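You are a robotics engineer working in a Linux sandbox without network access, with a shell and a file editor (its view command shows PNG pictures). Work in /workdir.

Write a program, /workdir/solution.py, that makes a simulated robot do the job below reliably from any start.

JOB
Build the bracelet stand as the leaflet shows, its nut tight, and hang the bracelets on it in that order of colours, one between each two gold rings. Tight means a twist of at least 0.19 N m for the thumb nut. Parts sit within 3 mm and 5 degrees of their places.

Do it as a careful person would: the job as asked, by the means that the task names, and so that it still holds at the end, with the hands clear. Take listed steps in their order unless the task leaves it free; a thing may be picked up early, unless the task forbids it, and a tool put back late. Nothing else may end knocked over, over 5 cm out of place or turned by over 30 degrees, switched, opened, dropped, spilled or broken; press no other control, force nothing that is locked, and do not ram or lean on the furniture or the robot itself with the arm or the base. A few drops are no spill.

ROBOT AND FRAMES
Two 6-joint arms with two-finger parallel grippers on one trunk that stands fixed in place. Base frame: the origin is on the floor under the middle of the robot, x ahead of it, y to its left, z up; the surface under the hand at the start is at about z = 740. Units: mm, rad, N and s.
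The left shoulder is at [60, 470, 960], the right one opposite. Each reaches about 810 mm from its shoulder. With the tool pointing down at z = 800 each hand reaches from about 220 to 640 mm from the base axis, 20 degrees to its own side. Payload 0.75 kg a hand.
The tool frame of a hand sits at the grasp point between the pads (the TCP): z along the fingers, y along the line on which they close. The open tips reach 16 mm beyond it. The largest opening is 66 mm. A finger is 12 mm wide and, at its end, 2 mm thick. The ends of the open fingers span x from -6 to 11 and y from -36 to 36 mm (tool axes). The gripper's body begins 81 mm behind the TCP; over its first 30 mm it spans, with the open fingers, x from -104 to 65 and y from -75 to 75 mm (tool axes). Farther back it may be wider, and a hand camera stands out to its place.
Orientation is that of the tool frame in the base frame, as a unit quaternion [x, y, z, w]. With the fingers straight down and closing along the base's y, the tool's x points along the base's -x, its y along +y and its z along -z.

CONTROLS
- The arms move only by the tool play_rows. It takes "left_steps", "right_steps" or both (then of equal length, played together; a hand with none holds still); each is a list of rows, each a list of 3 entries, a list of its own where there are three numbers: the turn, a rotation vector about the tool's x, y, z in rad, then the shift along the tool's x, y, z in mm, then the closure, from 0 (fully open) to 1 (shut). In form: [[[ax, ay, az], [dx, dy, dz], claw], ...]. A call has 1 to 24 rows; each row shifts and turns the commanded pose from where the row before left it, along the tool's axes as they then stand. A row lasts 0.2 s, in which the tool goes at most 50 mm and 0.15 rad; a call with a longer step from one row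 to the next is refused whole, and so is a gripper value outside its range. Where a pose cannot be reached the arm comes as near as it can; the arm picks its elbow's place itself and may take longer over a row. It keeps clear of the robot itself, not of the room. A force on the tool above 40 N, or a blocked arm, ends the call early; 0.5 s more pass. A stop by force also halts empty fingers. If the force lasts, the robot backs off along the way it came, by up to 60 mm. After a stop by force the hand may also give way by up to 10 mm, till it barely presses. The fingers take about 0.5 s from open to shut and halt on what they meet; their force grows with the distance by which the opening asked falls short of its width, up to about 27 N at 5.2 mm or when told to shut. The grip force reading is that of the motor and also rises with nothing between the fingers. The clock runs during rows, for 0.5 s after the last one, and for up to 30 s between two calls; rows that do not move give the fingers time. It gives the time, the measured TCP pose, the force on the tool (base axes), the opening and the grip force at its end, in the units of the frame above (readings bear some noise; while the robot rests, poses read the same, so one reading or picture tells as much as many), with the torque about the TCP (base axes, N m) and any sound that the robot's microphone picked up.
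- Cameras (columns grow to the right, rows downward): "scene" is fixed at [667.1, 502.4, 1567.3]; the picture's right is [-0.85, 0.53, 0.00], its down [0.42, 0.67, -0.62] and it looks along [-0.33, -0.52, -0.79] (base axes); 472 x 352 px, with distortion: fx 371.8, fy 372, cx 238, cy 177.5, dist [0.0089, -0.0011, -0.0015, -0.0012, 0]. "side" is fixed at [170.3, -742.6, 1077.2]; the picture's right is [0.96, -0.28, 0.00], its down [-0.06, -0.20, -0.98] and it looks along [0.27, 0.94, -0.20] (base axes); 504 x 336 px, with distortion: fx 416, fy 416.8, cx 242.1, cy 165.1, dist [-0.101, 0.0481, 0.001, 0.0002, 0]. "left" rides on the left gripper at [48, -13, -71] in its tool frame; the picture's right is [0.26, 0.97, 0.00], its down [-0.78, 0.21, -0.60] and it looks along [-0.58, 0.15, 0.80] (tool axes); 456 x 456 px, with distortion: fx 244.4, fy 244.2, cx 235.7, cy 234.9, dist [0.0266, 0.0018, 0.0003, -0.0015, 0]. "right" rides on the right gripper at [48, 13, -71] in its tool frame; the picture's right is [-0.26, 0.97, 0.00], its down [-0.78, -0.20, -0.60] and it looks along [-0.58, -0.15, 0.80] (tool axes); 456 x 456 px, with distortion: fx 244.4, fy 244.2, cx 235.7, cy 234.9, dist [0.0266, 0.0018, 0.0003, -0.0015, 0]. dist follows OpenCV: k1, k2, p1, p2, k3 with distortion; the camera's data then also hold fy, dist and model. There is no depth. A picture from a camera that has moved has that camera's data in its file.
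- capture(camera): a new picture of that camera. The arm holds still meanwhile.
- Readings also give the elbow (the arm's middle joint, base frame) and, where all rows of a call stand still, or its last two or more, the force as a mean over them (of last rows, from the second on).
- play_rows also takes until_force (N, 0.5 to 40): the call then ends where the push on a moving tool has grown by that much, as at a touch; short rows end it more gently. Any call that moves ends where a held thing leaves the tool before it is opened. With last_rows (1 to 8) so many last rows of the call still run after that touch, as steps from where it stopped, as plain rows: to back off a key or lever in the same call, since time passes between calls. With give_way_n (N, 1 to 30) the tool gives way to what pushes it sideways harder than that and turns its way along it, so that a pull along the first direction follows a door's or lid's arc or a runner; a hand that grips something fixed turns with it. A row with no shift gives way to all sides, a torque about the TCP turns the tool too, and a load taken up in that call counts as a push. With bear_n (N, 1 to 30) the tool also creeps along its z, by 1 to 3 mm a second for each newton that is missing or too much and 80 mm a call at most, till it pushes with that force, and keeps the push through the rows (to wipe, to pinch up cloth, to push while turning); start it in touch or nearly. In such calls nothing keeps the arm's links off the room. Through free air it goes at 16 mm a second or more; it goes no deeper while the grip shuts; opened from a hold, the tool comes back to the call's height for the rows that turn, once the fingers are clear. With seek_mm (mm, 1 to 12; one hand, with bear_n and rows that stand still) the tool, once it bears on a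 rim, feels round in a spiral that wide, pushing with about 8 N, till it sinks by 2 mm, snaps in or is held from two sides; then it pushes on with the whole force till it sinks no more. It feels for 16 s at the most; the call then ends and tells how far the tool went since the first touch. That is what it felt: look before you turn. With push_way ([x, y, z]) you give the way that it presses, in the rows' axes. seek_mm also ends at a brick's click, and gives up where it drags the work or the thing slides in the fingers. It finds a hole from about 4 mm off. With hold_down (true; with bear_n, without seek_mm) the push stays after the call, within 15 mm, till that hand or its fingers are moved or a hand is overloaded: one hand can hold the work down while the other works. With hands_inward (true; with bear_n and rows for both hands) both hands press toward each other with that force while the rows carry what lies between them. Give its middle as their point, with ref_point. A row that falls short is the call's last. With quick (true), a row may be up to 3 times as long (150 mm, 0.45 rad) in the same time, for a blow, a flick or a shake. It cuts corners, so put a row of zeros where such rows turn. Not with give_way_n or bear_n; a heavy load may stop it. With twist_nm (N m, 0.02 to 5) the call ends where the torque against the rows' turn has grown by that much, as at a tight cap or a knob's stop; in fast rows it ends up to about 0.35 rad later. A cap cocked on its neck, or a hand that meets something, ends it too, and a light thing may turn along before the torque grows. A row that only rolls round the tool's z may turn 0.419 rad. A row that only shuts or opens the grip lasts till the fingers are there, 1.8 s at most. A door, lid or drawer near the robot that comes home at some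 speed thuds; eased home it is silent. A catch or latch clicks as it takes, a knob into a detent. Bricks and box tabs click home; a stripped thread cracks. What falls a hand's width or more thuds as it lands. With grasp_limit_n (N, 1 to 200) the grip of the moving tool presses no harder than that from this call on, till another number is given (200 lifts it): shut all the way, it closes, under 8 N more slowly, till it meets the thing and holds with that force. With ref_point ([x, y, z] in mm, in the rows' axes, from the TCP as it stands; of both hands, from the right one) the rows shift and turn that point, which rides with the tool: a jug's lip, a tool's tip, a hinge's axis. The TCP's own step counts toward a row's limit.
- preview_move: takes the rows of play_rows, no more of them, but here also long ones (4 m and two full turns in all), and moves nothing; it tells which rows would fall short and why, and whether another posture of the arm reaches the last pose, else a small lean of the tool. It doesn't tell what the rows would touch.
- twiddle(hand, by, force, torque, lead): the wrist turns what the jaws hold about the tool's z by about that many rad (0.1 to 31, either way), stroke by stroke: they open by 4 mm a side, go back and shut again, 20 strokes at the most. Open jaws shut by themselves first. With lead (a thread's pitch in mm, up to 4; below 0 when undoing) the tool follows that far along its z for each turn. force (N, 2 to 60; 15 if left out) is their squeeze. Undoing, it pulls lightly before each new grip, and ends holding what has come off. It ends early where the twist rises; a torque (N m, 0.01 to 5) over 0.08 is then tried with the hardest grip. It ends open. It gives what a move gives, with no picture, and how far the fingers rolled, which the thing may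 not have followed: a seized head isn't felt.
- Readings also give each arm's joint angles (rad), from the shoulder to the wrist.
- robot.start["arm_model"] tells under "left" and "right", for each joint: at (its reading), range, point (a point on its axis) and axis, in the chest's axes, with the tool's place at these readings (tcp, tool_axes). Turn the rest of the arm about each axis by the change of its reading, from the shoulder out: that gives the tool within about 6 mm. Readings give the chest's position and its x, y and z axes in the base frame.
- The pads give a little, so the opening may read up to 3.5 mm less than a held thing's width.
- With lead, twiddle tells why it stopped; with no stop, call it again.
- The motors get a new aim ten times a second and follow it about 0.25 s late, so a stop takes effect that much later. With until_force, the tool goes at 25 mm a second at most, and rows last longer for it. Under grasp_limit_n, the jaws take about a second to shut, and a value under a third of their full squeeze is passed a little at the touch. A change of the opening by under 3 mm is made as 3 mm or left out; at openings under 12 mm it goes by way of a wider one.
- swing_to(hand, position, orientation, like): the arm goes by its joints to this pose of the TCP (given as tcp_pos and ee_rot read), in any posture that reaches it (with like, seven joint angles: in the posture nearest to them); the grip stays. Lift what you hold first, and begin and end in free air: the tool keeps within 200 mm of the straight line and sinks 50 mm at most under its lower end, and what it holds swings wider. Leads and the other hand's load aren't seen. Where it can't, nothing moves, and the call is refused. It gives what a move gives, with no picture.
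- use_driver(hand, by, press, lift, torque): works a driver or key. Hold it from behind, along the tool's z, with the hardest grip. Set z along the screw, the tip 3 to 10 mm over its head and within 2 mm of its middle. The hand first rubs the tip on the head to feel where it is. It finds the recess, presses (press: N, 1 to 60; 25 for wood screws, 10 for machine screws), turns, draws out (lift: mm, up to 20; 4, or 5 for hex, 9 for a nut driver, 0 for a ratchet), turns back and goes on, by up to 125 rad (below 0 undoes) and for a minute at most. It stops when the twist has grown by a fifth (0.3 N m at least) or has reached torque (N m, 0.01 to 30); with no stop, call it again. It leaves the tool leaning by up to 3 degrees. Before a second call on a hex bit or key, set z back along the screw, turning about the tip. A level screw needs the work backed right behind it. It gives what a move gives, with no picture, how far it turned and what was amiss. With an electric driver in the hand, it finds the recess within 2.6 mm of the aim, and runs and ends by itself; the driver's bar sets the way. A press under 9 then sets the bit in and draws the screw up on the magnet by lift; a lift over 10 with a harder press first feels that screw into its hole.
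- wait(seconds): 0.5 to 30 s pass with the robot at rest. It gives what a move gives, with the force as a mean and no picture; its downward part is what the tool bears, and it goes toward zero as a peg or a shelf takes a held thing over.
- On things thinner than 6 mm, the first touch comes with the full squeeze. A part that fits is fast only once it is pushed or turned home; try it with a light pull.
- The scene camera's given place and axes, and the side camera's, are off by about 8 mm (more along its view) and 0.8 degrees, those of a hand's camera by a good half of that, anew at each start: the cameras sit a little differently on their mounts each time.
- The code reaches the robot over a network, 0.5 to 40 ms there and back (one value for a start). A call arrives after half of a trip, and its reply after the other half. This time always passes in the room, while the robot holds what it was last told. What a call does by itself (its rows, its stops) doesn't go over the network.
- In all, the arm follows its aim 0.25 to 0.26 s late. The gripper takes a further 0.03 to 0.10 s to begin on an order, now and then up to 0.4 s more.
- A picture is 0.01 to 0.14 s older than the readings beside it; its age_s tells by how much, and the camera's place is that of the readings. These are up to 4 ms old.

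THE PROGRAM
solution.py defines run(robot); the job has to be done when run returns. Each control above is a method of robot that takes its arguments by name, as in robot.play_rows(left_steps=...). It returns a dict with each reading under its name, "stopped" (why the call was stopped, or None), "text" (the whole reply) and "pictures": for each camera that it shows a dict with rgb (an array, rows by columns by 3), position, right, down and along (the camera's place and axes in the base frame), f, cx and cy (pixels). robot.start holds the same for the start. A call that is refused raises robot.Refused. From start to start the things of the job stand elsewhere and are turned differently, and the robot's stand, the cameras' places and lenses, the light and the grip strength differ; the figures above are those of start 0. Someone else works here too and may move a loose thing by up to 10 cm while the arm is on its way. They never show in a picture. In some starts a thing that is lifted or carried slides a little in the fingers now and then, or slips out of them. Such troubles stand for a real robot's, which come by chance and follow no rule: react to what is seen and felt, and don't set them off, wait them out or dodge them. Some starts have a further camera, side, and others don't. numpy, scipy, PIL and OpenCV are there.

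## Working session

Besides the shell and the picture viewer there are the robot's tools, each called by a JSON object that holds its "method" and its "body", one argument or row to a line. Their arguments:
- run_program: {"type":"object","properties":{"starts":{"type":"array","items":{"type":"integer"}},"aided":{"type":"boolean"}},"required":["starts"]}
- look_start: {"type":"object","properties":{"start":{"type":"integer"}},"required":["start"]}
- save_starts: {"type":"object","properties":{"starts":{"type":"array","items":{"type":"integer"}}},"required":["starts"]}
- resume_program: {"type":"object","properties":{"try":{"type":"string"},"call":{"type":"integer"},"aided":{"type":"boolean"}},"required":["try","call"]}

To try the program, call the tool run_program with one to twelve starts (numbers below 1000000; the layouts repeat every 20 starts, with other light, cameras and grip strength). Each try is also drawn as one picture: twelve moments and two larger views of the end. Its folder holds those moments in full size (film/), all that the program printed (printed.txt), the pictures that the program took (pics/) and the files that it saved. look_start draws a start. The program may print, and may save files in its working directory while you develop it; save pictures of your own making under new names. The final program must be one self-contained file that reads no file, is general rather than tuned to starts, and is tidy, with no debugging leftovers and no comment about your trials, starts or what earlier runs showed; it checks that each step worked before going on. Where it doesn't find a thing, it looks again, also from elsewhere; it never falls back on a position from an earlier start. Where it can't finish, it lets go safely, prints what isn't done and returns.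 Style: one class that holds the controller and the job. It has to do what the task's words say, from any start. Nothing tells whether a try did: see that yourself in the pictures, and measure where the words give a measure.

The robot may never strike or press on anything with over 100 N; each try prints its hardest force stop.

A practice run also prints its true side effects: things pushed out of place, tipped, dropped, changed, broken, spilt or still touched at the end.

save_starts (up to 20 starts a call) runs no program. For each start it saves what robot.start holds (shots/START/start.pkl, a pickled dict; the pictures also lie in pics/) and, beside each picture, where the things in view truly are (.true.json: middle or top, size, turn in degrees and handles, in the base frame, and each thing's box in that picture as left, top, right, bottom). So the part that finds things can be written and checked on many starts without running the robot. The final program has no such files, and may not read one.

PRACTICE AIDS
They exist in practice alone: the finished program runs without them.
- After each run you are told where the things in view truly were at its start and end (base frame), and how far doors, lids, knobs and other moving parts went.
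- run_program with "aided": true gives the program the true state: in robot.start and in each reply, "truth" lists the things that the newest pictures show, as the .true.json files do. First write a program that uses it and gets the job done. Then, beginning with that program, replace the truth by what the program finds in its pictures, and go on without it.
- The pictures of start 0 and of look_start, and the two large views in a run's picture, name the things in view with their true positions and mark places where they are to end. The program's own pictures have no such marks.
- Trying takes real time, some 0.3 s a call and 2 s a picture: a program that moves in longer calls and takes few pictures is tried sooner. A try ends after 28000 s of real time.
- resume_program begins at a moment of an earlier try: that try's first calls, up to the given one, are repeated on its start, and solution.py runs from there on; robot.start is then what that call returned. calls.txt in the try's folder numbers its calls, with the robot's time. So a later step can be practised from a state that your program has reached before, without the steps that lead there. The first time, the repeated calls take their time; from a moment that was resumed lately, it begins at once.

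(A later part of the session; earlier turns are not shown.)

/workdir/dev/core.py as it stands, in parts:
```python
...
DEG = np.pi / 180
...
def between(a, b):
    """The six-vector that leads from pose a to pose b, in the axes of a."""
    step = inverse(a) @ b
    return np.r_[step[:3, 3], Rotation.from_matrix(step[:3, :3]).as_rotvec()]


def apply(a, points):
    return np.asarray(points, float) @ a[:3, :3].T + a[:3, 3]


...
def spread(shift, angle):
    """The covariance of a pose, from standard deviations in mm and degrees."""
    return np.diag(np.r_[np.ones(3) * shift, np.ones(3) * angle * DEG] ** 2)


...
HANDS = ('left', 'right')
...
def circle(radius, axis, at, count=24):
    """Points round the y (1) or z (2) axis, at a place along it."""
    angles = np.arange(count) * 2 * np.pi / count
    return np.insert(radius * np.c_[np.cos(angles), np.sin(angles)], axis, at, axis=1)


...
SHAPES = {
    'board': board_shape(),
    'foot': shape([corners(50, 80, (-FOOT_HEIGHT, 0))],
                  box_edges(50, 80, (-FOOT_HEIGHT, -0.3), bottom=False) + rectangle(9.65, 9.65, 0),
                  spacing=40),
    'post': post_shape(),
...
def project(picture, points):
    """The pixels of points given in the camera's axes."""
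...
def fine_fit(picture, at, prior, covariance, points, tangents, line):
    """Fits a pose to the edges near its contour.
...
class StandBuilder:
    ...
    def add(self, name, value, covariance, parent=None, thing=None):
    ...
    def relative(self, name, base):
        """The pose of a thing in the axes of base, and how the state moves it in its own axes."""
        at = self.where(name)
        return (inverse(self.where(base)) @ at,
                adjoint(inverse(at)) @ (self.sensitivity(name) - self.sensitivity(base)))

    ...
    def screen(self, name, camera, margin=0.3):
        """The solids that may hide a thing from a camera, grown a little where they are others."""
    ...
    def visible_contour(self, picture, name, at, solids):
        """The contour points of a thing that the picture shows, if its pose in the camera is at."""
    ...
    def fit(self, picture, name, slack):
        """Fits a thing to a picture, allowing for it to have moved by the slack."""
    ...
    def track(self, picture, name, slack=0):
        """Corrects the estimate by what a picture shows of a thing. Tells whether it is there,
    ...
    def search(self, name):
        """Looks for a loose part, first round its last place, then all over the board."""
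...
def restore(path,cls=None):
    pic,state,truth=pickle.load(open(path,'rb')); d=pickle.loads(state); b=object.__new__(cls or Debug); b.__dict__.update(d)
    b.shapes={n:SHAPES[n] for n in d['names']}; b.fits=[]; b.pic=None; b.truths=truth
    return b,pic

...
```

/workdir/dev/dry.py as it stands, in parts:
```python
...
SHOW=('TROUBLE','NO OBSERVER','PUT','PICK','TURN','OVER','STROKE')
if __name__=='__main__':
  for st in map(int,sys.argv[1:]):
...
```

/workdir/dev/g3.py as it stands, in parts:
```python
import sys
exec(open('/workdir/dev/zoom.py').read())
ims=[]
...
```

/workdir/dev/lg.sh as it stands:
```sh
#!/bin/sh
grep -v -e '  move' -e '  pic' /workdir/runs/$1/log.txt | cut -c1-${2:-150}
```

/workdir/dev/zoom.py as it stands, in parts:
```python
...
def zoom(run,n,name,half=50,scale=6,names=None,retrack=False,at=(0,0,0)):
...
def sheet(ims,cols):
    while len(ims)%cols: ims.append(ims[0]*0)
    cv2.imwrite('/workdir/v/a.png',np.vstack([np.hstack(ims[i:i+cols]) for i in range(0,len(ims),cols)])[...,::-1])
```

```bash
cd /workdir; dev/lg.sh 034_start1 150 | grep -v stroke; dev/lg.sh 034_start1 150 | grep stroke | tail -4
```

```text
[   0.0] FOUND board [540.75, 31.69, 752.06, 0.01, -0.0, 0.04] [(3.7, 0.73, 219, [590.0, -10.0, 752.0]), (3.67, 0.73, 216, [540.0, -10.0, 752.0])]
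[  23.1] FOUND sleeve [-159.64, 16.18, 1.91, 23.26, -3.49, -129.62] [(1.62, 0.68, 18, [-156.0, 21.0, 3.0]), (1.58, 0.67, 17, [-156.0, 21.0, 3.0])]
[  34.0] FOUND nut [96.58, 209.45, 8.05, -0.35, 0.05, -9.05] [(1.79, 0.61, 37, [101.0, 210.0, 8.0]), (1.75, 0.59, 36, [92.0, 210.0, 8.0])]
[  37.1] HUES [225.   1. 140.  47. 266.  23.]
[  37.1] MARK survey call 17
[  37.1] PICK post right 7.2 [ 5.6  5.6 -6.2] [103.0, -210.0, 2.0, 0.0, 0.0, 0.0]
[  64.8] TURN post right 10.2 width 24.3
[  77.8] OBSERVER [535.4 101.1 884.2] [ 4.9 -5.  -7.2]
[  86.8] HOVER post [-0.4, -0.48, 3.19, -0.03, -0.07, -0.03]
[  91.7] PECK post [1.14, 1.06, -1.68, -0.09, 0.25, -0.03]
[  96.4] HOVER post [0.04, -0.89, 3.56, -0.54, -0.18, 0.09]
[ 101.3] PECK post [-0.11, 0.36, -1.67, 0.09, -0.36, 0.23]
[ 114.2] HOVER post [0.08, 0.01, 3.11, -0.01, 0.05, 0.04]
[ 119.1] PECK post [-0.69, -0.28, -7.11, 0.25, -0.51, 0.08]
[ 121.7] SEAT post [0.2, 0.45, -20.52, 0.07, 0.06, 0.01]
[ 127.4] LEFT post [0.2, 0.35, -20.42, 0.01, 0.08, 0.02]
[ 127.4] MARK post1 call 91
[ 139.8] FOUND sleeve [-163.93, 6.3, -4.21, -0.11, 0.02, -138.98] [(1.95, 0.59, 53, [-165.0, 9.0, -4.0]), (1.94, 0.59, 53, [-174.0, 9.0, -4.0])]
[ 139.8] PICK sleeve left 2.0 [ 5.9  5.2 -6.2] [-163.93, 6.3, -4.21, -0.11, 0.02, -138.98]
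[ 149.5] TROUBLE sleeve a place is out of reach ['mount:1510', 'bring:1493', 'fetch:1437', 'pick_up:1387', 'take:1356', 'move:1007', 'trace:994', 'rea
[ 149.5] MARK trouble_sleeve0 call 99
[ 160.6] FOUND sleeve [-164.04, 6.57, -4.25, 0.2, 0.05, -138.05] [(2.0, 0.6, 56, [-163.0, 9.0, -4.0]), (1.98, 0.59, 56, [-165.0, 9.0, -4.0])]
[ 160.6] PICK sleeve left 2.2 [ 5.3 -5.8 -6.2] [-164.04, 6.57, -4.25, 0.2, 0.05, -138.05]
[ 180.2] TURN sleeve left 10.8 width 31.3
[ 199.8] OBSERVER [578.6 -75.4 942.4] [ 1.5  8.8 -4.5]
[ 210.9] HOVER sleeve [1.0, 0.63, 147.14, -0.24, -0.19, -90.25]
[ 215.9] PECK sleeve [-0.67, -0.04, 136.58, 0.44, 0.55, -90.14]
[ 228.4] SEAT sleeve [0.15, -0.45, 28.91, 0.33, -0.23, -89.4]
[ 233.3] LEFT sleeve [0.39, -0.39, 28.6, 0.87, -0.53, -89.33]
[ 233.3] MARK sleeve2 call 157
[ 233.3] PICK bar left 3.6 [ 6.4  0.1 -7.7] [-105.0, 0.0, 28.0, 0.0, 0.0, 0.0]
[ 262.4] TURN bar left 13.0 width 38.9
[ 276.6] OBSERVER [466.  -16.3 964.2] [ 9.   3.3 -2.8]
[ 283.3] HOVER bar [-0.18, -0.57, 195.39, 0.16, 0.12, -0.19]
[ 288.3] PECK bar [0.25, -0.01, 190.68, -0.12, -0.08, 0.41]
[ 295.3] SEAT bar [-0.28, 0.41, 156.4, -0.27, -0.12, 0.67]
[ 300.2] LEFT bar [-0.35, 0.21, 155.93, -0.04, -0.26, 0.45]
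[ 300.2] MARK bar3 call 204
[ 316.7] FOUND nut [95.79, 209.93, 8.37, -0.98, -0.65, 4.58] [(1.75, 0.54, 50, [92.0, 210.0, 8.0]), (1.67, 0.52, 48, [101.0, 210.0, 8.0])]
[ 316.7] PICK nut left 6.0 [ 0.8 -8.3 -5.5] [95.79, 209.93, 8.37, -0.98, -0.65, 4.58]
[ 334.7] TURN nut left 7.4 width 25.9
[ 356.5] OBSERVER [585.5 -50.2 983.1] [ 1.2  9.2 -3.7]
[ 364.9] HOVER nut [0.79, -0.23, 40.92, -0.17, -0.01, 90.16]
[ 369.9] PECK nut [0.28, 0.04, 33.6, -0.32, -0.01, 90.15]
[ 379.0] LEFT nut [-0.18, -0.04, 33.61, 0.75, -0.44, 23.55]
[ 379.0] MARK nut4 call 247
[ 379.0] STROKE left 10 -85 56
[ 387.9] OBSERVER [516.8 -75.8 966.1] [ 6.   7.8 -1.9]
[ 770.4]   TEXT stopped in row 18 (left hand): the torque grew by the amount asked; the commanded pose is now the measured one
[ 785.0] SQUEEZE [-0.01, -0.04, 0.03] [0.22, 0.1, 0.59] 25.3 31.0
[ 786.3] ASKEW [-1.0, 0.33, 134.35, -0.17, -0.33, 3.08]
[ 797.7] ASKEW [-0.08, 0.64, 134.2, -0.2, 0.17, 0.26]
[ 800.9] MARK nut5 call 458
[ 800.9] PICK green left -4.9 [ 8.1  0.1 -5.9] [-8.0, 245.0, 40.0, 0.0, 0.0, 0.0]
[ 830.9] TURN green left -inf width 8.4
[ 838.2] OVER green 11.8 [-0.1  9.   4.3]
[ 864.2] TURN green right 10.1 width 8.4
[ 903.2] HUNG green True [ 1.4  1.1 -0.8] [0.07, 0.98, 135.14, -0.35, -0.06, 0.65]
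[ 903.2] MARK green6 call 509
[ 903.2] PICK yellow right -4.9 [ 8.1  0.1 -5.9] [-8.0, -145.0, 40.0, 0.0, 0.0, 0.0]
[ 921.8] TURN yellow right -inf width 8.4
[ 929.2] OVER yellow 11.9 [ 0.3 -9.1  4.1]
[ 955.7] TURN yellow left 11.2 width 8.4
[ 989.5] HUNG yellow True [ 0.3  0.6 -0.4] [-1.26, 0.29, 134.95, -0.15, -0.52, 1.96]
[ 989.5] MARK yellow7 call 554
[ 989.5] PICK blue left -4.9 [ 8.1  0.1 -5.9] [-8.0, 145.0, 40.0, 0.0, 0.0, 0.0]
[1012.0] TURN blue left -inf width 8.4
[1017.9] OVER blue 13.1 [-0.1  9.9  1.2]
[1042.9] TURN blue right 10.5 width 8.4
[1072.1] HUNG blue True [ 0.4 -0.7 -0.5] [-0.18, -1.83, 135.05, 0.69, -0.02, -0.16]
[1072.1] MARK blue8 call 598
[1072.1] PICK orange right -4.9 [ 8.1  0.1 -5.9] [-8.0, -245.0, 40.0, 0.0, 0.0, 0.0]
[1096.9] TURN orange right -inf width 8.4
[1104.4] OVER orange 13.0 [ 0.1 -9.9  1.2]
[1133.9] TURN orange left 10.2 width 8.4
[1164.5] HUNG orange True [-0.5  0.5 -0.3] [-1.24, 0.33, 135.04, -0.14, -0.46, 2.38]
[1164.5] MARK orange9 call 651
[1164.5] PICK purple right 13.1 [ 9.5  0.1 -3.1] [-8.0, -195.0, 40.0, 0.0, 0.0, 0.0]
[1195.2] TURN purple right 11.8 width 8.4
[1214.5] HUNG purple True [-0.2  0.3 -0.3] [-0.08, -3.0, 134.98, 1.12, -0.04, -0.28]
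[1214.5] MARK purple10 call 680
[1214.5] PICK red left 13.2 [ 8.1  0.1 -5.9] [-8.0, 195.0, 40.0, 0.0, 0.0, 0.0]
[1244.3] TURN red left 12.5 width 8.4
[1266.1] HUNG red True [-0.8 -0.1  0.4] [0.56, -0.1, 134.93, 0.4, 0.14, 2.31]
[1266.1] MARK red11 call 708
[1284.5] CHECK [-0.27, 0.52, 134.98, -0.01, -0.16, 1.61] [array([ 0.2,  1.1, -0.5]), array([ 0.4,  0.6, -0.5]), array([ 0.9, -0.5, -0.5]), array([-0.3
[1284.5] MARK foot12 call 718
[ 718.1] stroke [-0.39, 0.06, 27.99] [0.43, 0.39, 134.49, -0.13, 0.32, 1.91] 25.6 [-0.12, -0.15, 0.15] True False
[ 737.5] stroke [-0.72, -0.11, 27.89] [0.15, 0.97, 134.5, -0.38, 0.2, 1.92] 25.6 [0.06, -0.19, 0.15] True False
[ 752.7] stroke [-0.49, 0.09, 27.45] [0.14, 0.04, 134.55, 0.01, 0.19, 1.06] 25.2 [-0.06, -0.18, 0.18] True False
[ 770.4] stroke [-1.91, -0.51, 27.27] [-1.06, 0.3, 134.52, -0.11, -0.25, 1.97] 24.9 [0.09, 0.18, -0.15] True True
```

```bash
cd /workdir; cat dev/pv.py; awk '/OBSERVER \[462.8/,/STROKE/' runs/034_start3/log.txt | cut -c1-170 | head -40
```

```text
import sys,cv2,numpy as np,glob
run=glob.glob('/workdir/runs/%s_*'%sys.argv[1])[0] if '_' not in sys.argv[1] else '/workdir/runs/'+sys.argv[1]
cols=int(sys.argv[2]); size=int(sys.argv[3]); ims=[]
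for n in sys.argv[4:]:
    im=cv2.imread('%s/o%03d.jpg'%(run,int(n))); im=cv2.resize(im,(size,size),interpolation=cv2.INTER_AREA)
    cv2.putText(im,n,(size-45,size-8),0,.6,(0,255,255),2); ims.append(im)
while len(ims)%cols: ims.append(ims[0]*0)
cv2.imwrite('/workdir/v/a.png',np.vstack([np.hstack(ims[i:i+cols]) for i in range(0,len(ims),cols)]))
[ 303.4] OBSERVER [462.8 -32.7 976.8] [ 5.1  8.6 -0.6]
[ 303.4]   pic 97 left  bar:0.56/90/0,0 post:0.40/11/0,0 nut:0.66/48/2,2
[ 303.4]   pic 98 right bar:0.60/113/6,6 post:0.46/10/4,4 nut:0.48/35/470,11
[ 307.7]   move l 15 [496.  44. 975.] e [-0.  3.  2.  1.  0.  3.] [-0.4  0.3 -2.8] F [1.6, -2.5, 0.2]
[ 307.7]   pic 99 left  board:0.24/9/0,0 board:0.32/12/0,0 bar:0.64/164/1,1 post:0.43/12/1,1 nut:0.36/22/0,0
[ 307.7]   pic 100 right bar:0.59/111/2,2 post:0.52/11/3,3 nut:0.34/29/0,0
[ 309.5]   move l 2 [497.  45. 974.] e [  0.  -2.   4.   8.  -1. -13.] [ 0.1  1.2 -0.1] F [-0.3, 1.9, 0.9]
[ 309.5]   pic 101 left  board:0.62/21/4,4 bar:0.62/163/2,2 post:0.37/11/0,0 nut:0.35/23/0,0
[ 309.5]   pic 102 right bar:0.59/110/2,2 post:0.45/9/4,4 nut:0.36/30/0,0
[ 311.6]   move l 4 [496.  44. 972.] e [ 1. -4.  1. -0. -2. -1.] [0.2 0.4 1.8] F [0.2, -0.8, 1.6]
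[ 311.6]   pic 103 left  board:0.63/30/14,14 bar:0.60/160/2,2 post:0.51/9/0,0 nut:0.36/23/0,0
[ 311.6]   pic 104 right bar:0.58/110/2,2 post:0.47/10/4,4 nut:0.36/31/0,0
[ 311.6] HOVER nut [-0.27, 0.63, 42.22, -0.09, 0.12, 45.08]
[ 316.5]   move l 18 [495.  42. 964.] e [-3. -1. -5.  5.  6. -6.] [-0.7 -1.1  2.1] F [6.2, -6.0, -0.6]
[ 316.5]   pic 105 left  board:0.60/43/3,3 bar:0.56/161/2,2 nut:0.31/20/0,0
[ 316.5]   pic 106 right bar:0.58/107/4,4 nut:0.36/28/0,0
[ 316.5] PECK nut [-0.51, -1.31, 35.26, 0.49, 0.56, 45.04]
[ 320.6]   move l 14 [505.  36. 963.] e [ -1.   9. -29.   2.  12. -14.] [ 0.7 -1.   3.7] F [-9.4, 5.4, 1.0]
[ 320.6]   pic 107 left  board:0.77/58/0,0 foot:0.97/15/7,7 bar:0.48/58/1,1 nut:0.31/20/0,0
[ 320.6]   pic 108 right bar:0.56/105/17,17 nut:0.27/20/0,0
[ 325.9]   TEXT heard: thud
[ 325.9]   move l 9 [519.  68. 996.] e [  0.   6. -16.   6.   2. -13.] [1.8 0.3 0.8] F [1.4, -0.6, -3.3]
[ 325.9]   pic 109 left  board:0.58/54/2,2 foot:0.97/19/1,1 bar:0.62/87/0,0 nut:0.30/17/0,0
[ 325.9]   pic 110 right bar:0.58/110/3,3 nut:0.04/3/0,0
[ 325.9] LEFT nut [2.11, 1.53, 35.97, -0.38, -0.66, -24.9]
[ 325.9] MARK nut4 call 208
[ 325.9] STROKE left 25 -90 50
```

```bash
cd /workdir; cat dev/zoom.py; python dev/pv.py 034_start3 3 500 96 97 98 100 106 108
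```

```text
import sys,glob
exec(open('/workdir/dev/core.py').read())
def zoom(run,n,name,half=50,scale=6,names=None,retrack=False,at=(0,0,0)):
    b,pic=restore(glob.glob('/workdir/runs/%s*/p%03d.pkl'%(run,n))[0]); cam=pic['camera']
    out=[]
    b.track(pic,'board')
    for m in names or [name]:
        b.fits=[]; b.track(pic,m,spread(2,2*80/b.shapes[m].size)); out+=['%s %.2f/%d'%(m,f.share,f.count) for _,f in b.fits if f]
    c=project(pic,apply(b.relative(name,cam)[0],at)).round().astype(int)
    im=cv2.copyMakeBorder(pic['rgb'],200,200,200,200,0)[200+c[1]-half:200+c[1]+half,200+c[0]-half:200+c[0]+half]
    im=cv2.resize(im,None,fx=scale,fy=scale,interpolation=cv2.INTER_CUBIC)
    for m in names or [name]:
        A=b.relative(m,cam)[0]; P=b.visible_contour(pic,m,A,b.screen(m,cam))[0]
        for u in (project(pic,apply(A,P))-c+half+.5)*scale-.5: cv2.circle(im,(int(round(u[0])),int(round(u[1]))),1,(0,255,0),-1)
    cv2.putText(im,'%d '%n+' '.join(out),(4,16),0,.5,(255,0,255),1); return im
def sheet(ims,cols):
    while len(ims)%cols: ims.append(ims[0]*0)
    cv2.imwrite('/workdir/v/a.png',np.vstack([np.hstack(ims[i:i+cols]) for i in range(0,len(ims),cols)])[...,::-1])
```

View /workdir/v/a.png

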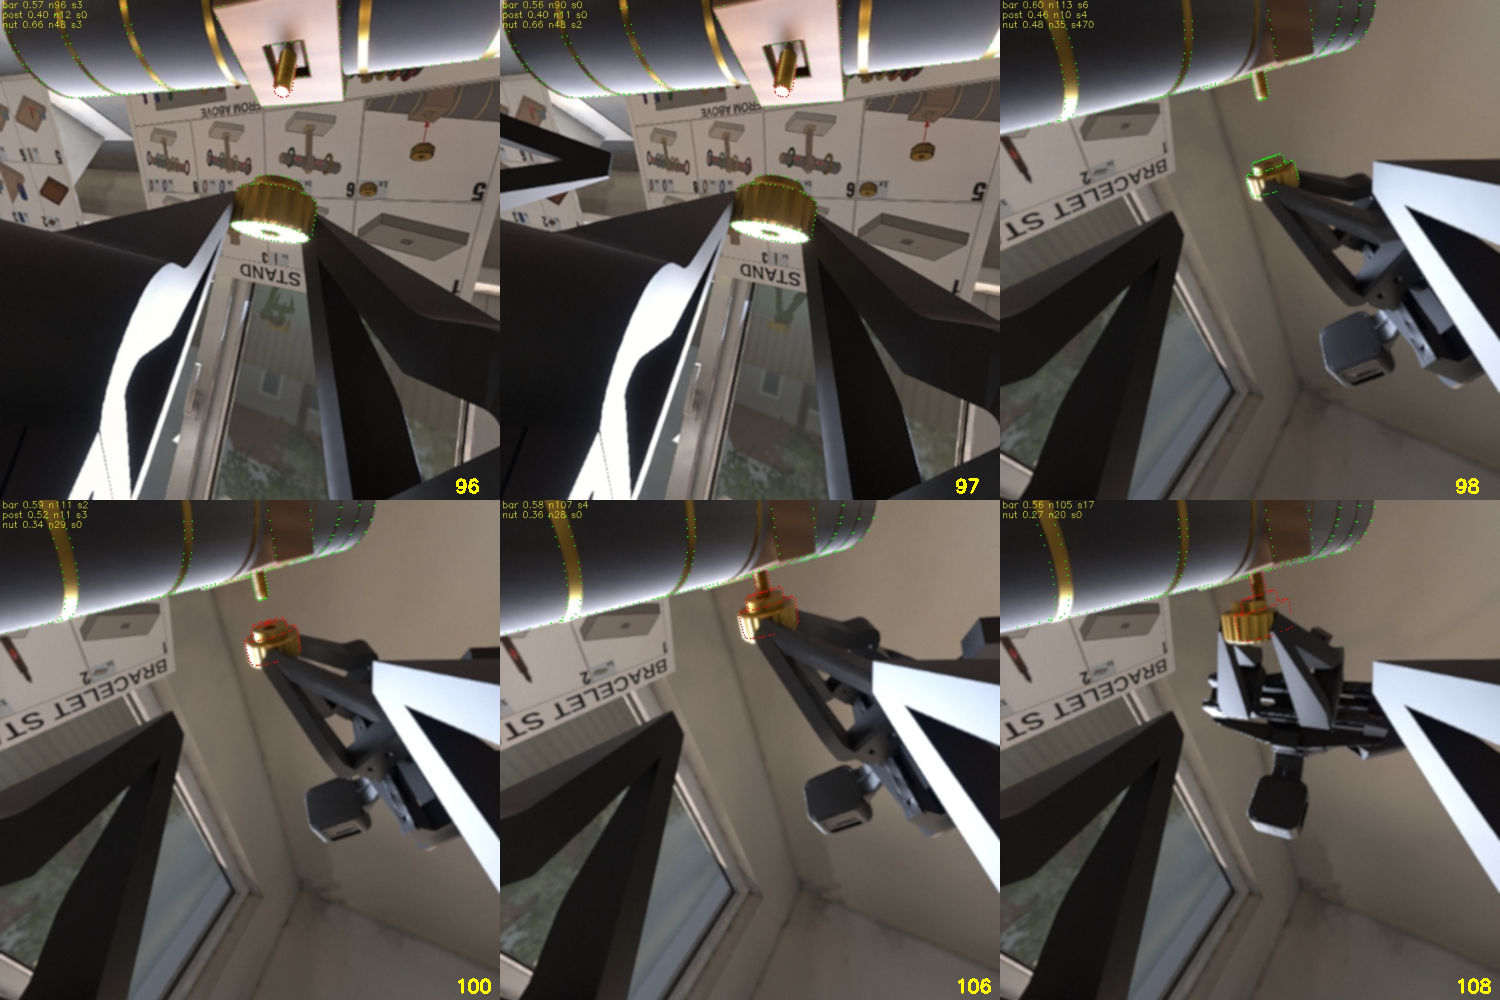

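```bash
cd /workdir; cat > dev/t1.py <<'E'
exec(open('/workdir/dev/zoom.py').read())
def show(b,pic,name,A,half=40,scale=6,txt=''):
    cam=pic['camera']; c=project(pic,b.relative(name,cam)[0][:3,3]).round().astype(int)
    im=cv2.copyMakeBorder(pic['rgb'],200,200,200,200,0)[200+c[1]-half:200+c[1]+half,200+c[0]-half:200+c[0]+half]
    im=cv2.resize(im,None,fx=scale,fy=scale,interpolation=cv2.INTER_CUBIC)
    P=b.visible_contour(pic,name,A,b.screen(name,cam))[0]
    for u in (project(pic,apply(A,P))-c+half+.5)*scale-.5: cv2.circle(im,(int(round(u[0])),int(round(u[1]))),1,(0,255,0),-1)
    cv2.putText(im,txt,(4,16),0,.5,(255,0,255),1); return im
if __name__=='__main__':
  b,pic=restore('/workdir/runs/034_start3/p098.pkl'); b.track(pic,'bar'); ims=[]
  prior,rows=b.relative('nut',pic['camera']); cov=rows@b.covariance@rows.T
  print(np.sqrt(np.diag(cov))/[1,1,1,DEG,DEG,DEG])
  ims.append(show(b,pic,'nut',prior,txt='prior'))
  slack=spread(3,3*80/SHAPES['nut'].size)
  pts=b.visible_contour(pic,'nut',prior,b.screen('nut',pic['camera']))
  f=fine_fit(pic,prior,prior,cov+slack,*pts); ims.append(show(b,pic,'nut',f.pose,txt='from prior %.2f'%f.share))
  for k in range(4):
    f=b.fit(pic,'nut',slack); ims.append(show(b,pic,'nut',f.pose,txt='%.2f %s'%(f.share,(between(prior,f.pose)/[1,1,1,DEG,DEG,DEG]).round(1))))
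  sheet(ims,3)
E
python dev/t1.py
```

```text
[0.7 0.8 0.4 0.2 0.2 2.7]
```

View /workdir/v/a.png

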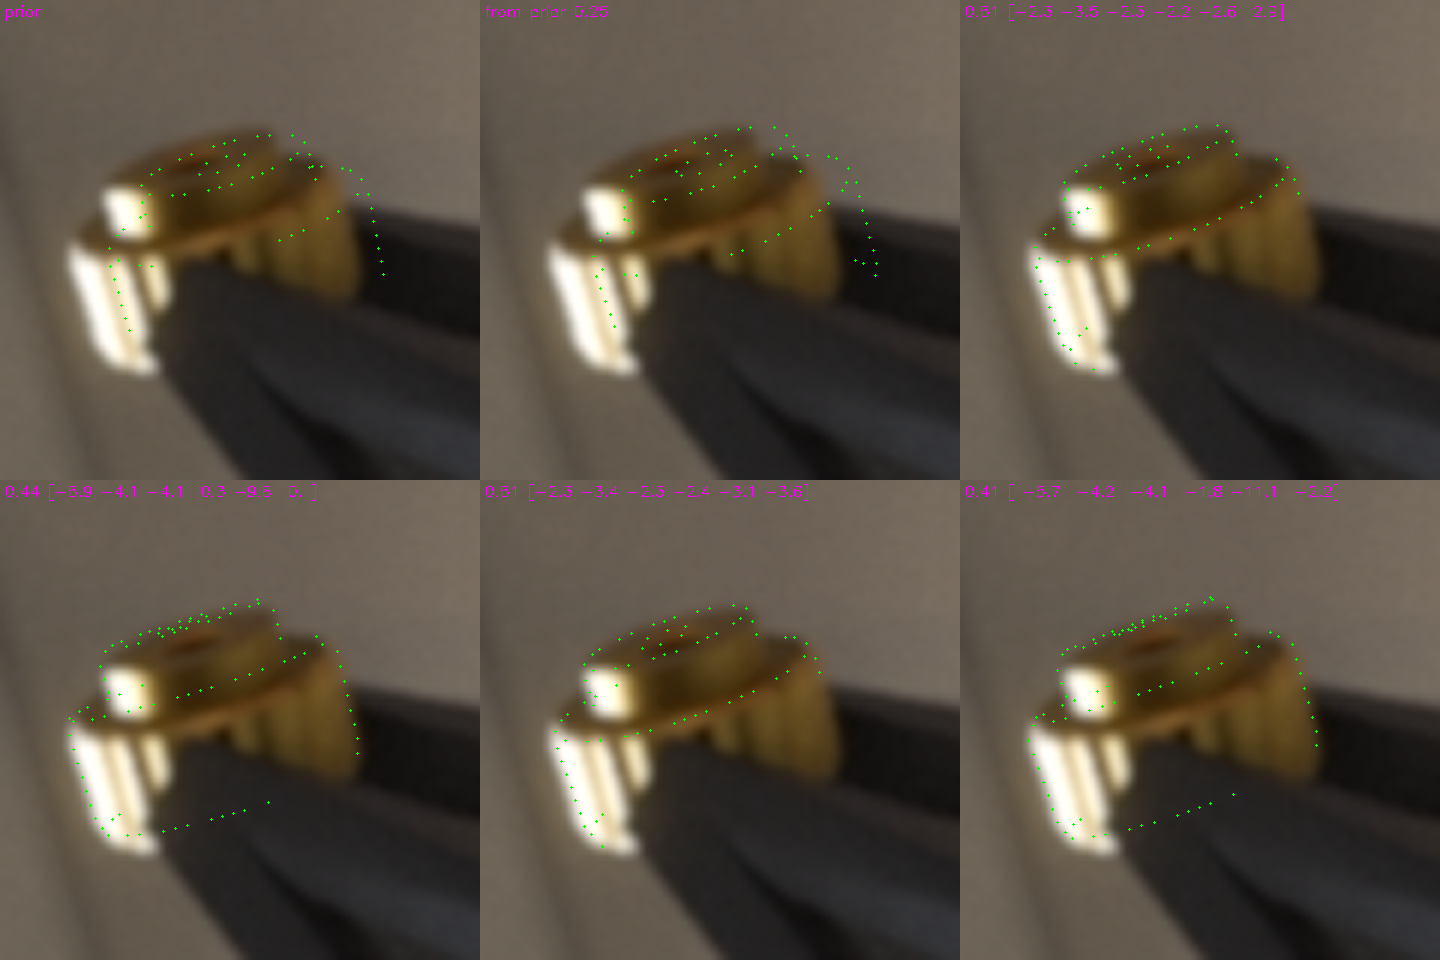

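```bash
cd /workdir; for r in 034_start1 034_start0 034_start16 034_start3; do echo $r; grep -A4 OBSERVER runs/$r/log.txt | grep -v -e move -e '^--' | cut -c10-130 | head -20; done
```

```text
034_start1
OBSERVER [535.4 101.1 884.2] [ 4.9 -5.  -7.2]
  pic 14 left  board:0.83/91/6,6 foot:0.86/90/2,2 post:0.86/122/8,8
  pic 15 right board:0.81/43/2,2 foot:0.95/66/0,0 post:0.80/160/0,0
  pic 16 left  board:0.87/96/2,2 foot:0.85/84/1,1 post:0.83/116/5,5
OBSERVER [578.6 -75.4 942.4] [ 1.5  8.8 -4.5]
  pic 61 left  post:0.66/45/1,1 sleeve:0.67/59/0,0
  pic 62 right board:0.82/95/2,2 foot:0.91/33/2,2 post:0.77/76/4,4 sleeve:0.82/70/153,3
  pic 63 left  board:0.93/16/1,1 post:0.71/56/1,1 sleeve:0.42/36/30,15
OBSERVER [466.  -16.3 964.2] [ 9.   3.3 -2.8]
  pic 91 left  board:0.92/34/4,4 foot:0.85/69/3,3 post:0.75/46/1,1 bar:0.67/251/1,1
  pic 92 right post:0.79/54/2,2 bar:0.70/104/16,16
  pic 93 left  board:0.92/34/2,2 foot:0.89/68/8,8 post:0.85/44/0,0 bar:0.68/254/1,1
OBSERVER [585.5 -50.2 983.1] [ 1.2  9.2 -3.7]
  pic 118 left  bar:0.59/79/0,0 post:0.51/13/2,2 nut:0.61/65/19,19
  pic 119 right board:0.78/21/1,1 bar:0.58/142/1,1 post:0.45/8/3,3 nut:0.71/41/113,6
  pic 120 left  bar:0.61/108/0,0 post:0.66/17/1,1 nut:0.49/30/12,12
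OBSERVER [516.8 -75.8 966.1] [ 6.   7.8 -1.9]
  pic 132 left  board:0.75/25/3,3 bar:0.63/167/1,1 post:0.89/13/1,1 nut:0.65/35/24,5
  pic 133 right bar:0.56/156/5,5 post:0.78/21/1,1 nut:0.64/33/5,5
034_start0
OBSERVER [453.7  61.6 866.1] [ 6.6 -2.5 -7.1]
  pic 14 left  board:0.60/32/5,5 foot:0.80/102/2,2 post:0.81/129/8,8
  pic 15 right board:0.87/132/3,3 foot:0.96/72/0,0 post:0.78/98/14,14
  pic 16 left  board:0.60/32/2,2 foot:0.75/92/0,0 post:0.74/127/2,2
OBSERVER [428.6  -7.2 951.7] [ 9.   3.3 -3. ]
  pic 42 left  board:0.65/62/2,2 post:0.62/53/2,2 sleeve:0.79/62/14,14
  pic 43 right post:0.67/57/6,6 sleeve:0.79/43/338,9
  pic 44 left  board:0.68/97/3,3 post:0.66/53/1,1 sleeve:0.55/51/2,2
OBSERVER [379.1 -26.4 969.6] [ 9.   3.3 -2.7]
  pic 72 left  board:0.97/39/0,0 foot:0.93/53/19,19 post:0.57/39/0,0 bar:0.54/197/1,1
  pic 73 right post:0.72/46/1,1 bar:0.64/121/34,2
  pic 74 left  board:0.96/38/1,1 foot:0.91/54/6,6 post:0.63/32/0,0 bar:0.52/187/27,27
034_start16
OBSERVER [552.5  90.1 866.7] [ 6.1 -6.4 -4.7]
  pic 17 left  board:0.82/76/5,5 foot:0.77/65/3,3 post:0.82/122/38,2
  pic 18 right board:0.64/41/49,49 foot:0.82/51/51,3 post:0.83/162/2,2
  pic 19 left  board:0.82/72/4,4 foot:0.81/62/30,2 post:0.79/121/4,4
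OBSERVER [600.7 -63.5 941.2] [ 1.8  9.7 -1.4]
  pic 73 left  post:0.68/66/0,0 sleeve:0.79/70/2,2
  pic 74 right post:0.66/47/5,5 sleeve:0.60/57/77,3
  pic 75 left  post:0.67/58/2,2 sleeve:0.62/61/16,16
OBSERVER [591.9 -82.4 949. ] [ 1.6  8.9 -4.3]
  pic 91 left  foot:0.73/64/2,2 post:0.86/97/9,9 sleeve:0.69/44/3,3
  pic 92 right board:0.82/53/1,1 foot:0.93/18/13,13 post:0.46/44/12,12
MARK trouble_sleeve1 call 193
OBSERVER [591.  -87.7 959.7] [ 1.7  9.4 -3.1]
  pic 93 left  foot:0.73/63/2,2 post:0.91/105/5,5 sleeve:0.68/45/2,2
  pic 94 right board:0.87/32/1,1 post:0.46/35/9,9
MARK trouble_sleeve2 call 197
OBSERVER [590.7 -87.7 959.4] [ 1.7  9.4 -3.1]
  pic 95 left  foot:0.71/63/1,1 post:0.92/105/4,4 sleeve:0.69/46/1,1
  pic 96 right board:0.86/30/1,1 post:0.49/37/10,10
MARK trouble_sleeve3 call 201
034_start3
OBSERVER [438.8  63.7 867.3] [ 6.6 -2.4 -7.1]
  pic 14 left  board:0.64/52/10,10 foot:0.83/105/2,2 post:0.72/115/15,15
  pic 15 right board:0.68/109/5,5 foot:0.85/58/0,0 post:0.86/100/8,8
  pic 16 left  board:0.65/53/2,2 foot:0.79/99/1,1 post:0.70/125/2,2
OBSERVER [487.  -68.4 932.4] [ 1.6  9.8 -1.4]
  pic 38 left  post:0.47/43/2,2 sleeve:0.70/69/4,4
  pic 39 right post:0.60/48/2,2 sleeve:0.62/33/46,1
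  pic 40 left  post:0.65/54/0,0 sleeve:0.67/65/17,17
OBSERVER [391.5 -11.9 949.3] [ 9.3  3.5 -1. ]
  pic 70 left  board:0.96/35/5,5 foot:0.67/34/6,6 post:0.73/47/0,0 bar:0.67/252/0,0
  pic 71 right post:0.65/41/6,6 bar:0.55/102/32,7
  pic 72 left  board:0.92/34/5,5 foot:0.83/42/18,18 post:0.68/37/1,1 bar:0.63/242/15,15
OBSERVER [462.8 -32.7 976.8] [ 5.1  8.6 -0.6]
  pic 97 left  bar:0.56/90/0,0 post:0.40/11/0,0 nut:0.66/48/2,2
  pic 98 right bar:0.60/113/6,6 post:0.46/10/4,4 nut:0.48/35/470,11
  pic 99 left  board:0.24/9/0,0 board:0.32/12/0,0 bar:0.64/164/1,1 post:0.43/12/1,1 nut:0.36/22/0,0
OBSERVER [424.1 -93.9 972.5] [ 5.4  8.4 -0.4]
  pic 111 left  board:0.58/24/5,5 bar:0.60/162/4,4 nut:0.23/13/0,0
  pic 112 right bar:0.58/110/6,6 nut:0.04/2/0,0
OBSERVER [424.2 -92.3 971.6] [ 5.3  8.5 -0.5]
```

```bash
cd /workdir; awk '/TURN bar/,0' runs/034_start0/log.txt | cut -c1-150 | head -32; echo; dev/lg.sh 034_start16 | tail -28;  grep -B8 -m1 'TROUBLE' runs/034_start16/log.txt | cut -c1-150
```

```text
[ 219.7] TURN bar left 14.0 width 38.9
[ 224.9]   move l 18 [496.  69. 992.] e [ 3.  7. -7. -5.  8.  5.] [ 0.7  0.9 -2.3] F [0.2, -1.5, 1.1]
[ 224.9]   pic 71 left  board:0.98/40/0,0 foot:0.91/53/21,21 post:0.56/39/1,1 bar:0.53/194/1,1
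[ 232.4]   move r 27 [379. -26. 970.] e [  4.   0.  -8.  -3.   5. -11.] [-0.7  2.8  3.9] F [-1.6, -3.8, 1.6]
[ 232.4] OBSERVER [379.1 -26.4 969.6] [ 9.   3.3 -2.7]
[ 232.4]   pic 72 left  board:0.97/39/0,0 foot:0.93/53/19,19 post:0.57/39/0,0 bar:0.54/197/1,1
[ 232.4]   pic 73 right post:0.72/46/1,1 bar:0.64/121/34,2
[ 234.9]   move l 6 [495.  67. 976.] e [-0. -0.  6.  0. -5. -3.] [-0.4 -0.1 -1.6] F [1.4, -1.1, 1.4]
[ 234.9]   pic 74 left  board:0.96/38/1,1 foot:0.91/54/6,6 post:0.63/32/0,0 bar:0.52/187/27,27
[ 234.9]   pic 75 right post:0.75/47/1,1 bar:0.66/142/6,6
[ 237.0]   move l 4 [494.  67. 968.] e [ 1. -2.  1. -4. -3.  6.] [-0.1 -0.4  0.4] F [0.6, -1.5, 0.3]
[ 237.0]   pic 76 left  board:0.93/38/0,0 foot:0.93/54/7,7 post:0.62/33/1,1 bar:0.53/193/10,10
[ 237.0]   pic 77 right post:0.76/45/1,1 bar:0.66/138/4,4
[ 239.1]   move l 4 [494.  67. 961.] e [ 2.  1.  2. -9. -5.  8.] [-0.3 -0.5 -1.8] F [0.3, -1.1, 0.8]
[ 239.1]   pic 78 left  board:0.87/38/1,1 foot:0.93/56/7,7 post:0.62/31/1,1 bar:0.54/196/3,3
[ 239.1]   pic 79 right post:0.78/43/1,1 bar:0.65/131/1,1
[ 239.1] HOVER bar [-0.75, -0.56, 195.18, -0.12, 0.38, -0.33]
[ 244.0]   move l 18 [495.  67. 954.] e [-1.  3. -2.  6.  1. -5.] [ 0.3 -0.2 -0.5] F [7.4, -8.5, -2.2]
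[ 244.0] TROUBLE bar the foot is not where it was ['mount:1510', 'bring:1505', 'insert:1472', 'watch:1334', 'look:1783', 'look:911']
[ 244.0]   pic 80 left  board:0.76/28/14,14 foot:0.27/15/0,0
[ 244.0] MARK trouble_bar0 call 154
[ 245.3] FOUND foot [61.12, -0.7, 26.03, 0.06, 0.1, -0.23] [(2.46, 0.78, 46, [125.0, 32.0, 26.0]), (2.44, 0.78, 46, [26.0, -34.0, 26.0])]
[ 245.3] TURN bar left 13.9 width 38.9
[ 245.3]   pic 81 scene foot:0.78/44/2,2
[ 248.3]   move l 3 [494.  67. 996.] e [ 2. -3.  1. -3. -4.  2.] [0.5 0.1 1.4] F [0.5, -0.4, -4.4]
[ 248.3] TROUBLE bar the foot is not where it was ['mount:1510', 'bring:1498', 'look:1783', 'look:911']
[ 248.3]   pic 82 left  board:0.69/27/2,2 foot:0.28/16/0,0
[ 248.3] MARK trouble_bar1 call 158
[ 249.6] FOUND foot [60.96, -0.75, 26.03, 0.07, 0.14, 0.05] [(2.51, 0.78, 49, [126.0, -35.0, 26.0]), (2.51, 0.78, 49, [93.0, -35.0, 26.0])]
[ 249.6] TURN bar left 13.9 width 38.9
[ 249.6]   pic 83 scene foot:0.78/48/1,1
[ 252.4]   move l 2 [495.  66. 997.] e [-1. -2.  0. -1. -1. -0.] [-0.4 -0.6  1.2] F [-1.6, 2.8, -2.7]

[ 205.3] FOUND sleeve [-121.81, 192.18, 7.81, -0.26, 0.11, -153.08] [(2.02, 0.64, 46, [-119.0, 192.0, 8.0]), (1.92, 0.62, 44, [-110.0, 192.0, 8.0])]
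[ 205.3] PICK sleeve left 6.9 [ 7.   3.5 -6.2] [-121.81, 192.18, 7.81, -0.26, 0.11, -153.08]
[ 223.2] TURN sleeve left -8.6 width 31.3
[ 223.2] PUT sleeve 7.54126799805122 [-120.  195.    8.]
[ 252.3] FOUND sleeve [-123.41, 195.14, 7.79, 0.17, -0.16, -154.67] [(2.13, 0.66, 49, [-119.0, 192.0, 8.0]), (2.1, 0.66, 47, [-128.0, 192.0, 8.0])]
[ 252.3] PICK sleeve left 6.8 [ 3.3 -7.2 -6.1] [-123.41, 195.14, 7.79, 0.17, -0.16, -154.67]
[ 270.5] TURN sleeve left -2.0 width 31.3
[ 292.8] OBSERVER [600.7 -63.5 941.2] [ 1.8  9.7 -1.4]
[ 303.3] HOVER sleeve [-0.16, 0.64, 146.21, 0.01, 0.0, -89.51]
[ 308.2] PECK sleeve [-0.87, -1.12, 140.22, -0.39, -0.3, -92.59]
[ 318.4] TROUBLE sleeve a place is out of reach ['mount:1516', 'move:1007', 'trace:994', 'reaching:152']
[ 318.4] MARK trouble_sleeve0 call 189
[ 319.8] TURN sleeve left 1 width 31.3
[ 322.0] OBSERVER [591.9 -82.4 949. ] [ 1.6  8.9 -4.3]
[ 322.0] TROUBLE sleeve a place is out of reach ['mount:1513', 'move:1007', 'trace:994', 'reaching:152']
[ 322.0] MARK trouble_sleeve1 call 193
[ 323.5] TURN sleeve left 1 width 31.3
[ 325.2] OBSERVER [591.  -87.7 959.7] [ 1.7  9.4 -3.1]
[ 325.2] TROUBLE sleeve a place is out of reach ['mount:1513', 'move:1007', 'trace:994', 'reaching:152']
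[ 325.2] MARK trouble_sleeve2 call 197
[ 326.7] TURN sleeve left 1 width 31.3
[ 328.3] OBSERVER [590.7 -87.7 959.4] [ 1.7  9.4 -3.1]
[ 328.3] TROUBLE sleeve a place is out of reach ['mount:1513', 'move:1007', 'trace:994', 'reaching:152']
[ 328.3] MARK trouble_sleeve3 call 201
[ 329.8] TURN sleeve left 1 width 31.3
[ 331.3] OBSERVER [590.7 -87.6 959.9] [ 1.7  9.4 -3. ]
[ 331.3] TROUBLE sleeve a place is out of reach ['mount:1513', 'move:1007', 'trace:994', 'reaching:152']
[ 331.3] MARK trouble_sleeve4 call 205
[ 311.4]   pic 85 left  board:0.97/19/0,0 foot:0.97/80/0,0 post:0.80/135/2,2 sleeve:0.67/45/3,3
[ 311.4]   pic 86 right post:0.71/36/4,4 sleeve:0.53/11/1,1
[ 315.1]   move l 12 [585.  28. 842.] e [ -2.  -0.  -5. -10.   8.   6.] [-1.3 -0.6  0.8] F [-0.5, -0.1, 1.0]
[ 315.1]   pic 87 left  board:0.62/17/0,0 foot:0.84/59/4,4 post:0.91/146/2,2 sleeve:0.67/46/10,10
[ 315.1]   pic 88 right post:0.69/48/1,1
[ 318.4]   move l 10 [586.  29. 812.] e [  3.  -3.  -2. -11.  -1.  10.] [0.9 0.5 1.7] F [0.5, -0.9, 2.0]
[ 318.4]   pic 89 left  foot:0.72/61/6,6 post:0.53/61/12,12 sleeve:0.66/49/2,2
[ 318.4]   pic 90 right post:0.59/43/11,11
[ 318.4] TROUBLE sleeve a place is out of reach ['mount:1516', 'move:1007', 'trace:994', 'reaching:152']
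```

```bash
cd /workdir; cat > dev/t2.py <<'E'
exec(open('/workdir/dev/zoom.py').read())
import re
for run in ['034_start1','034_start0','034_start16','034_start3']:
    L=open('/workdir/runs/%s/log.txt'%run).read().split('\n'); seen=set()
    for i,l in enumerate(L):
        if 'OBSERVER' in l:
            m=[re.search(r'pic (\d+) (\w+) .* (\w+):\S+$',x) for x in L[i+1:i+3]]
            name=m[0].group(3)
            if name in seen: continue
            seen.add(name)
            out=[]
            for n in (int(m[0].group(1))+1,int(m[0].group(1))+2,int(m[0].group(1))+7):
                b,pic=restore('/workdir/runs/%s/p%03d.pkl'%(run,n)); h=b.parent[name]
                if h not in HANDS: break
                A=b.relative(name,h+' camera')[0][:3,3]; T=b.value[name][:3,3]
                out.append('d %.1f tool %s'%(norm(A),T.round(1)))
            print(run,name,h,' | '.join(out))
E
python dev/t2.py
```

```text
034_start1 post right d 121.7 tool [54.3  0.2 49.8] | d 121.7 tool [54.3  0.2 49.9] | d 122.1 tool [53.7  0.1 50.2]
034_start1 sleeve left d 101.8 tool [ 7.8  0.1 18.1] | d 101.1 tool [ 9.   2.2 17.6] | d 101.1 tool [ 8.  -0.  17.4]
034_start1 bar left d 118.9 tool [-35.2   0.3   8.7] | d 119.0 tool [-35.3   0.3   8.8] | d 119.2 tool [-35.4   0.3   8.9]
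034_start1 nut left d 102.2 tool [ 6.3  0.3 17.6] | d 98.5 tool [ 7.3  3.7 13.4] | d 97.5 tool [ 7.2 -0.  12.8]Traceback (most recent call last):
  File "/workdir/dev/t2.py", line 8, in <module>
    name=m[0].group(3)
         ^^^^^^^^^^
AttributeError: 'NoneType' object has no attribute 'group'
```

```bash
cd /workdir; python dev/pv.py 034_start0 3 500 78 80 82 42 44 43
```

```text
(no output)
```

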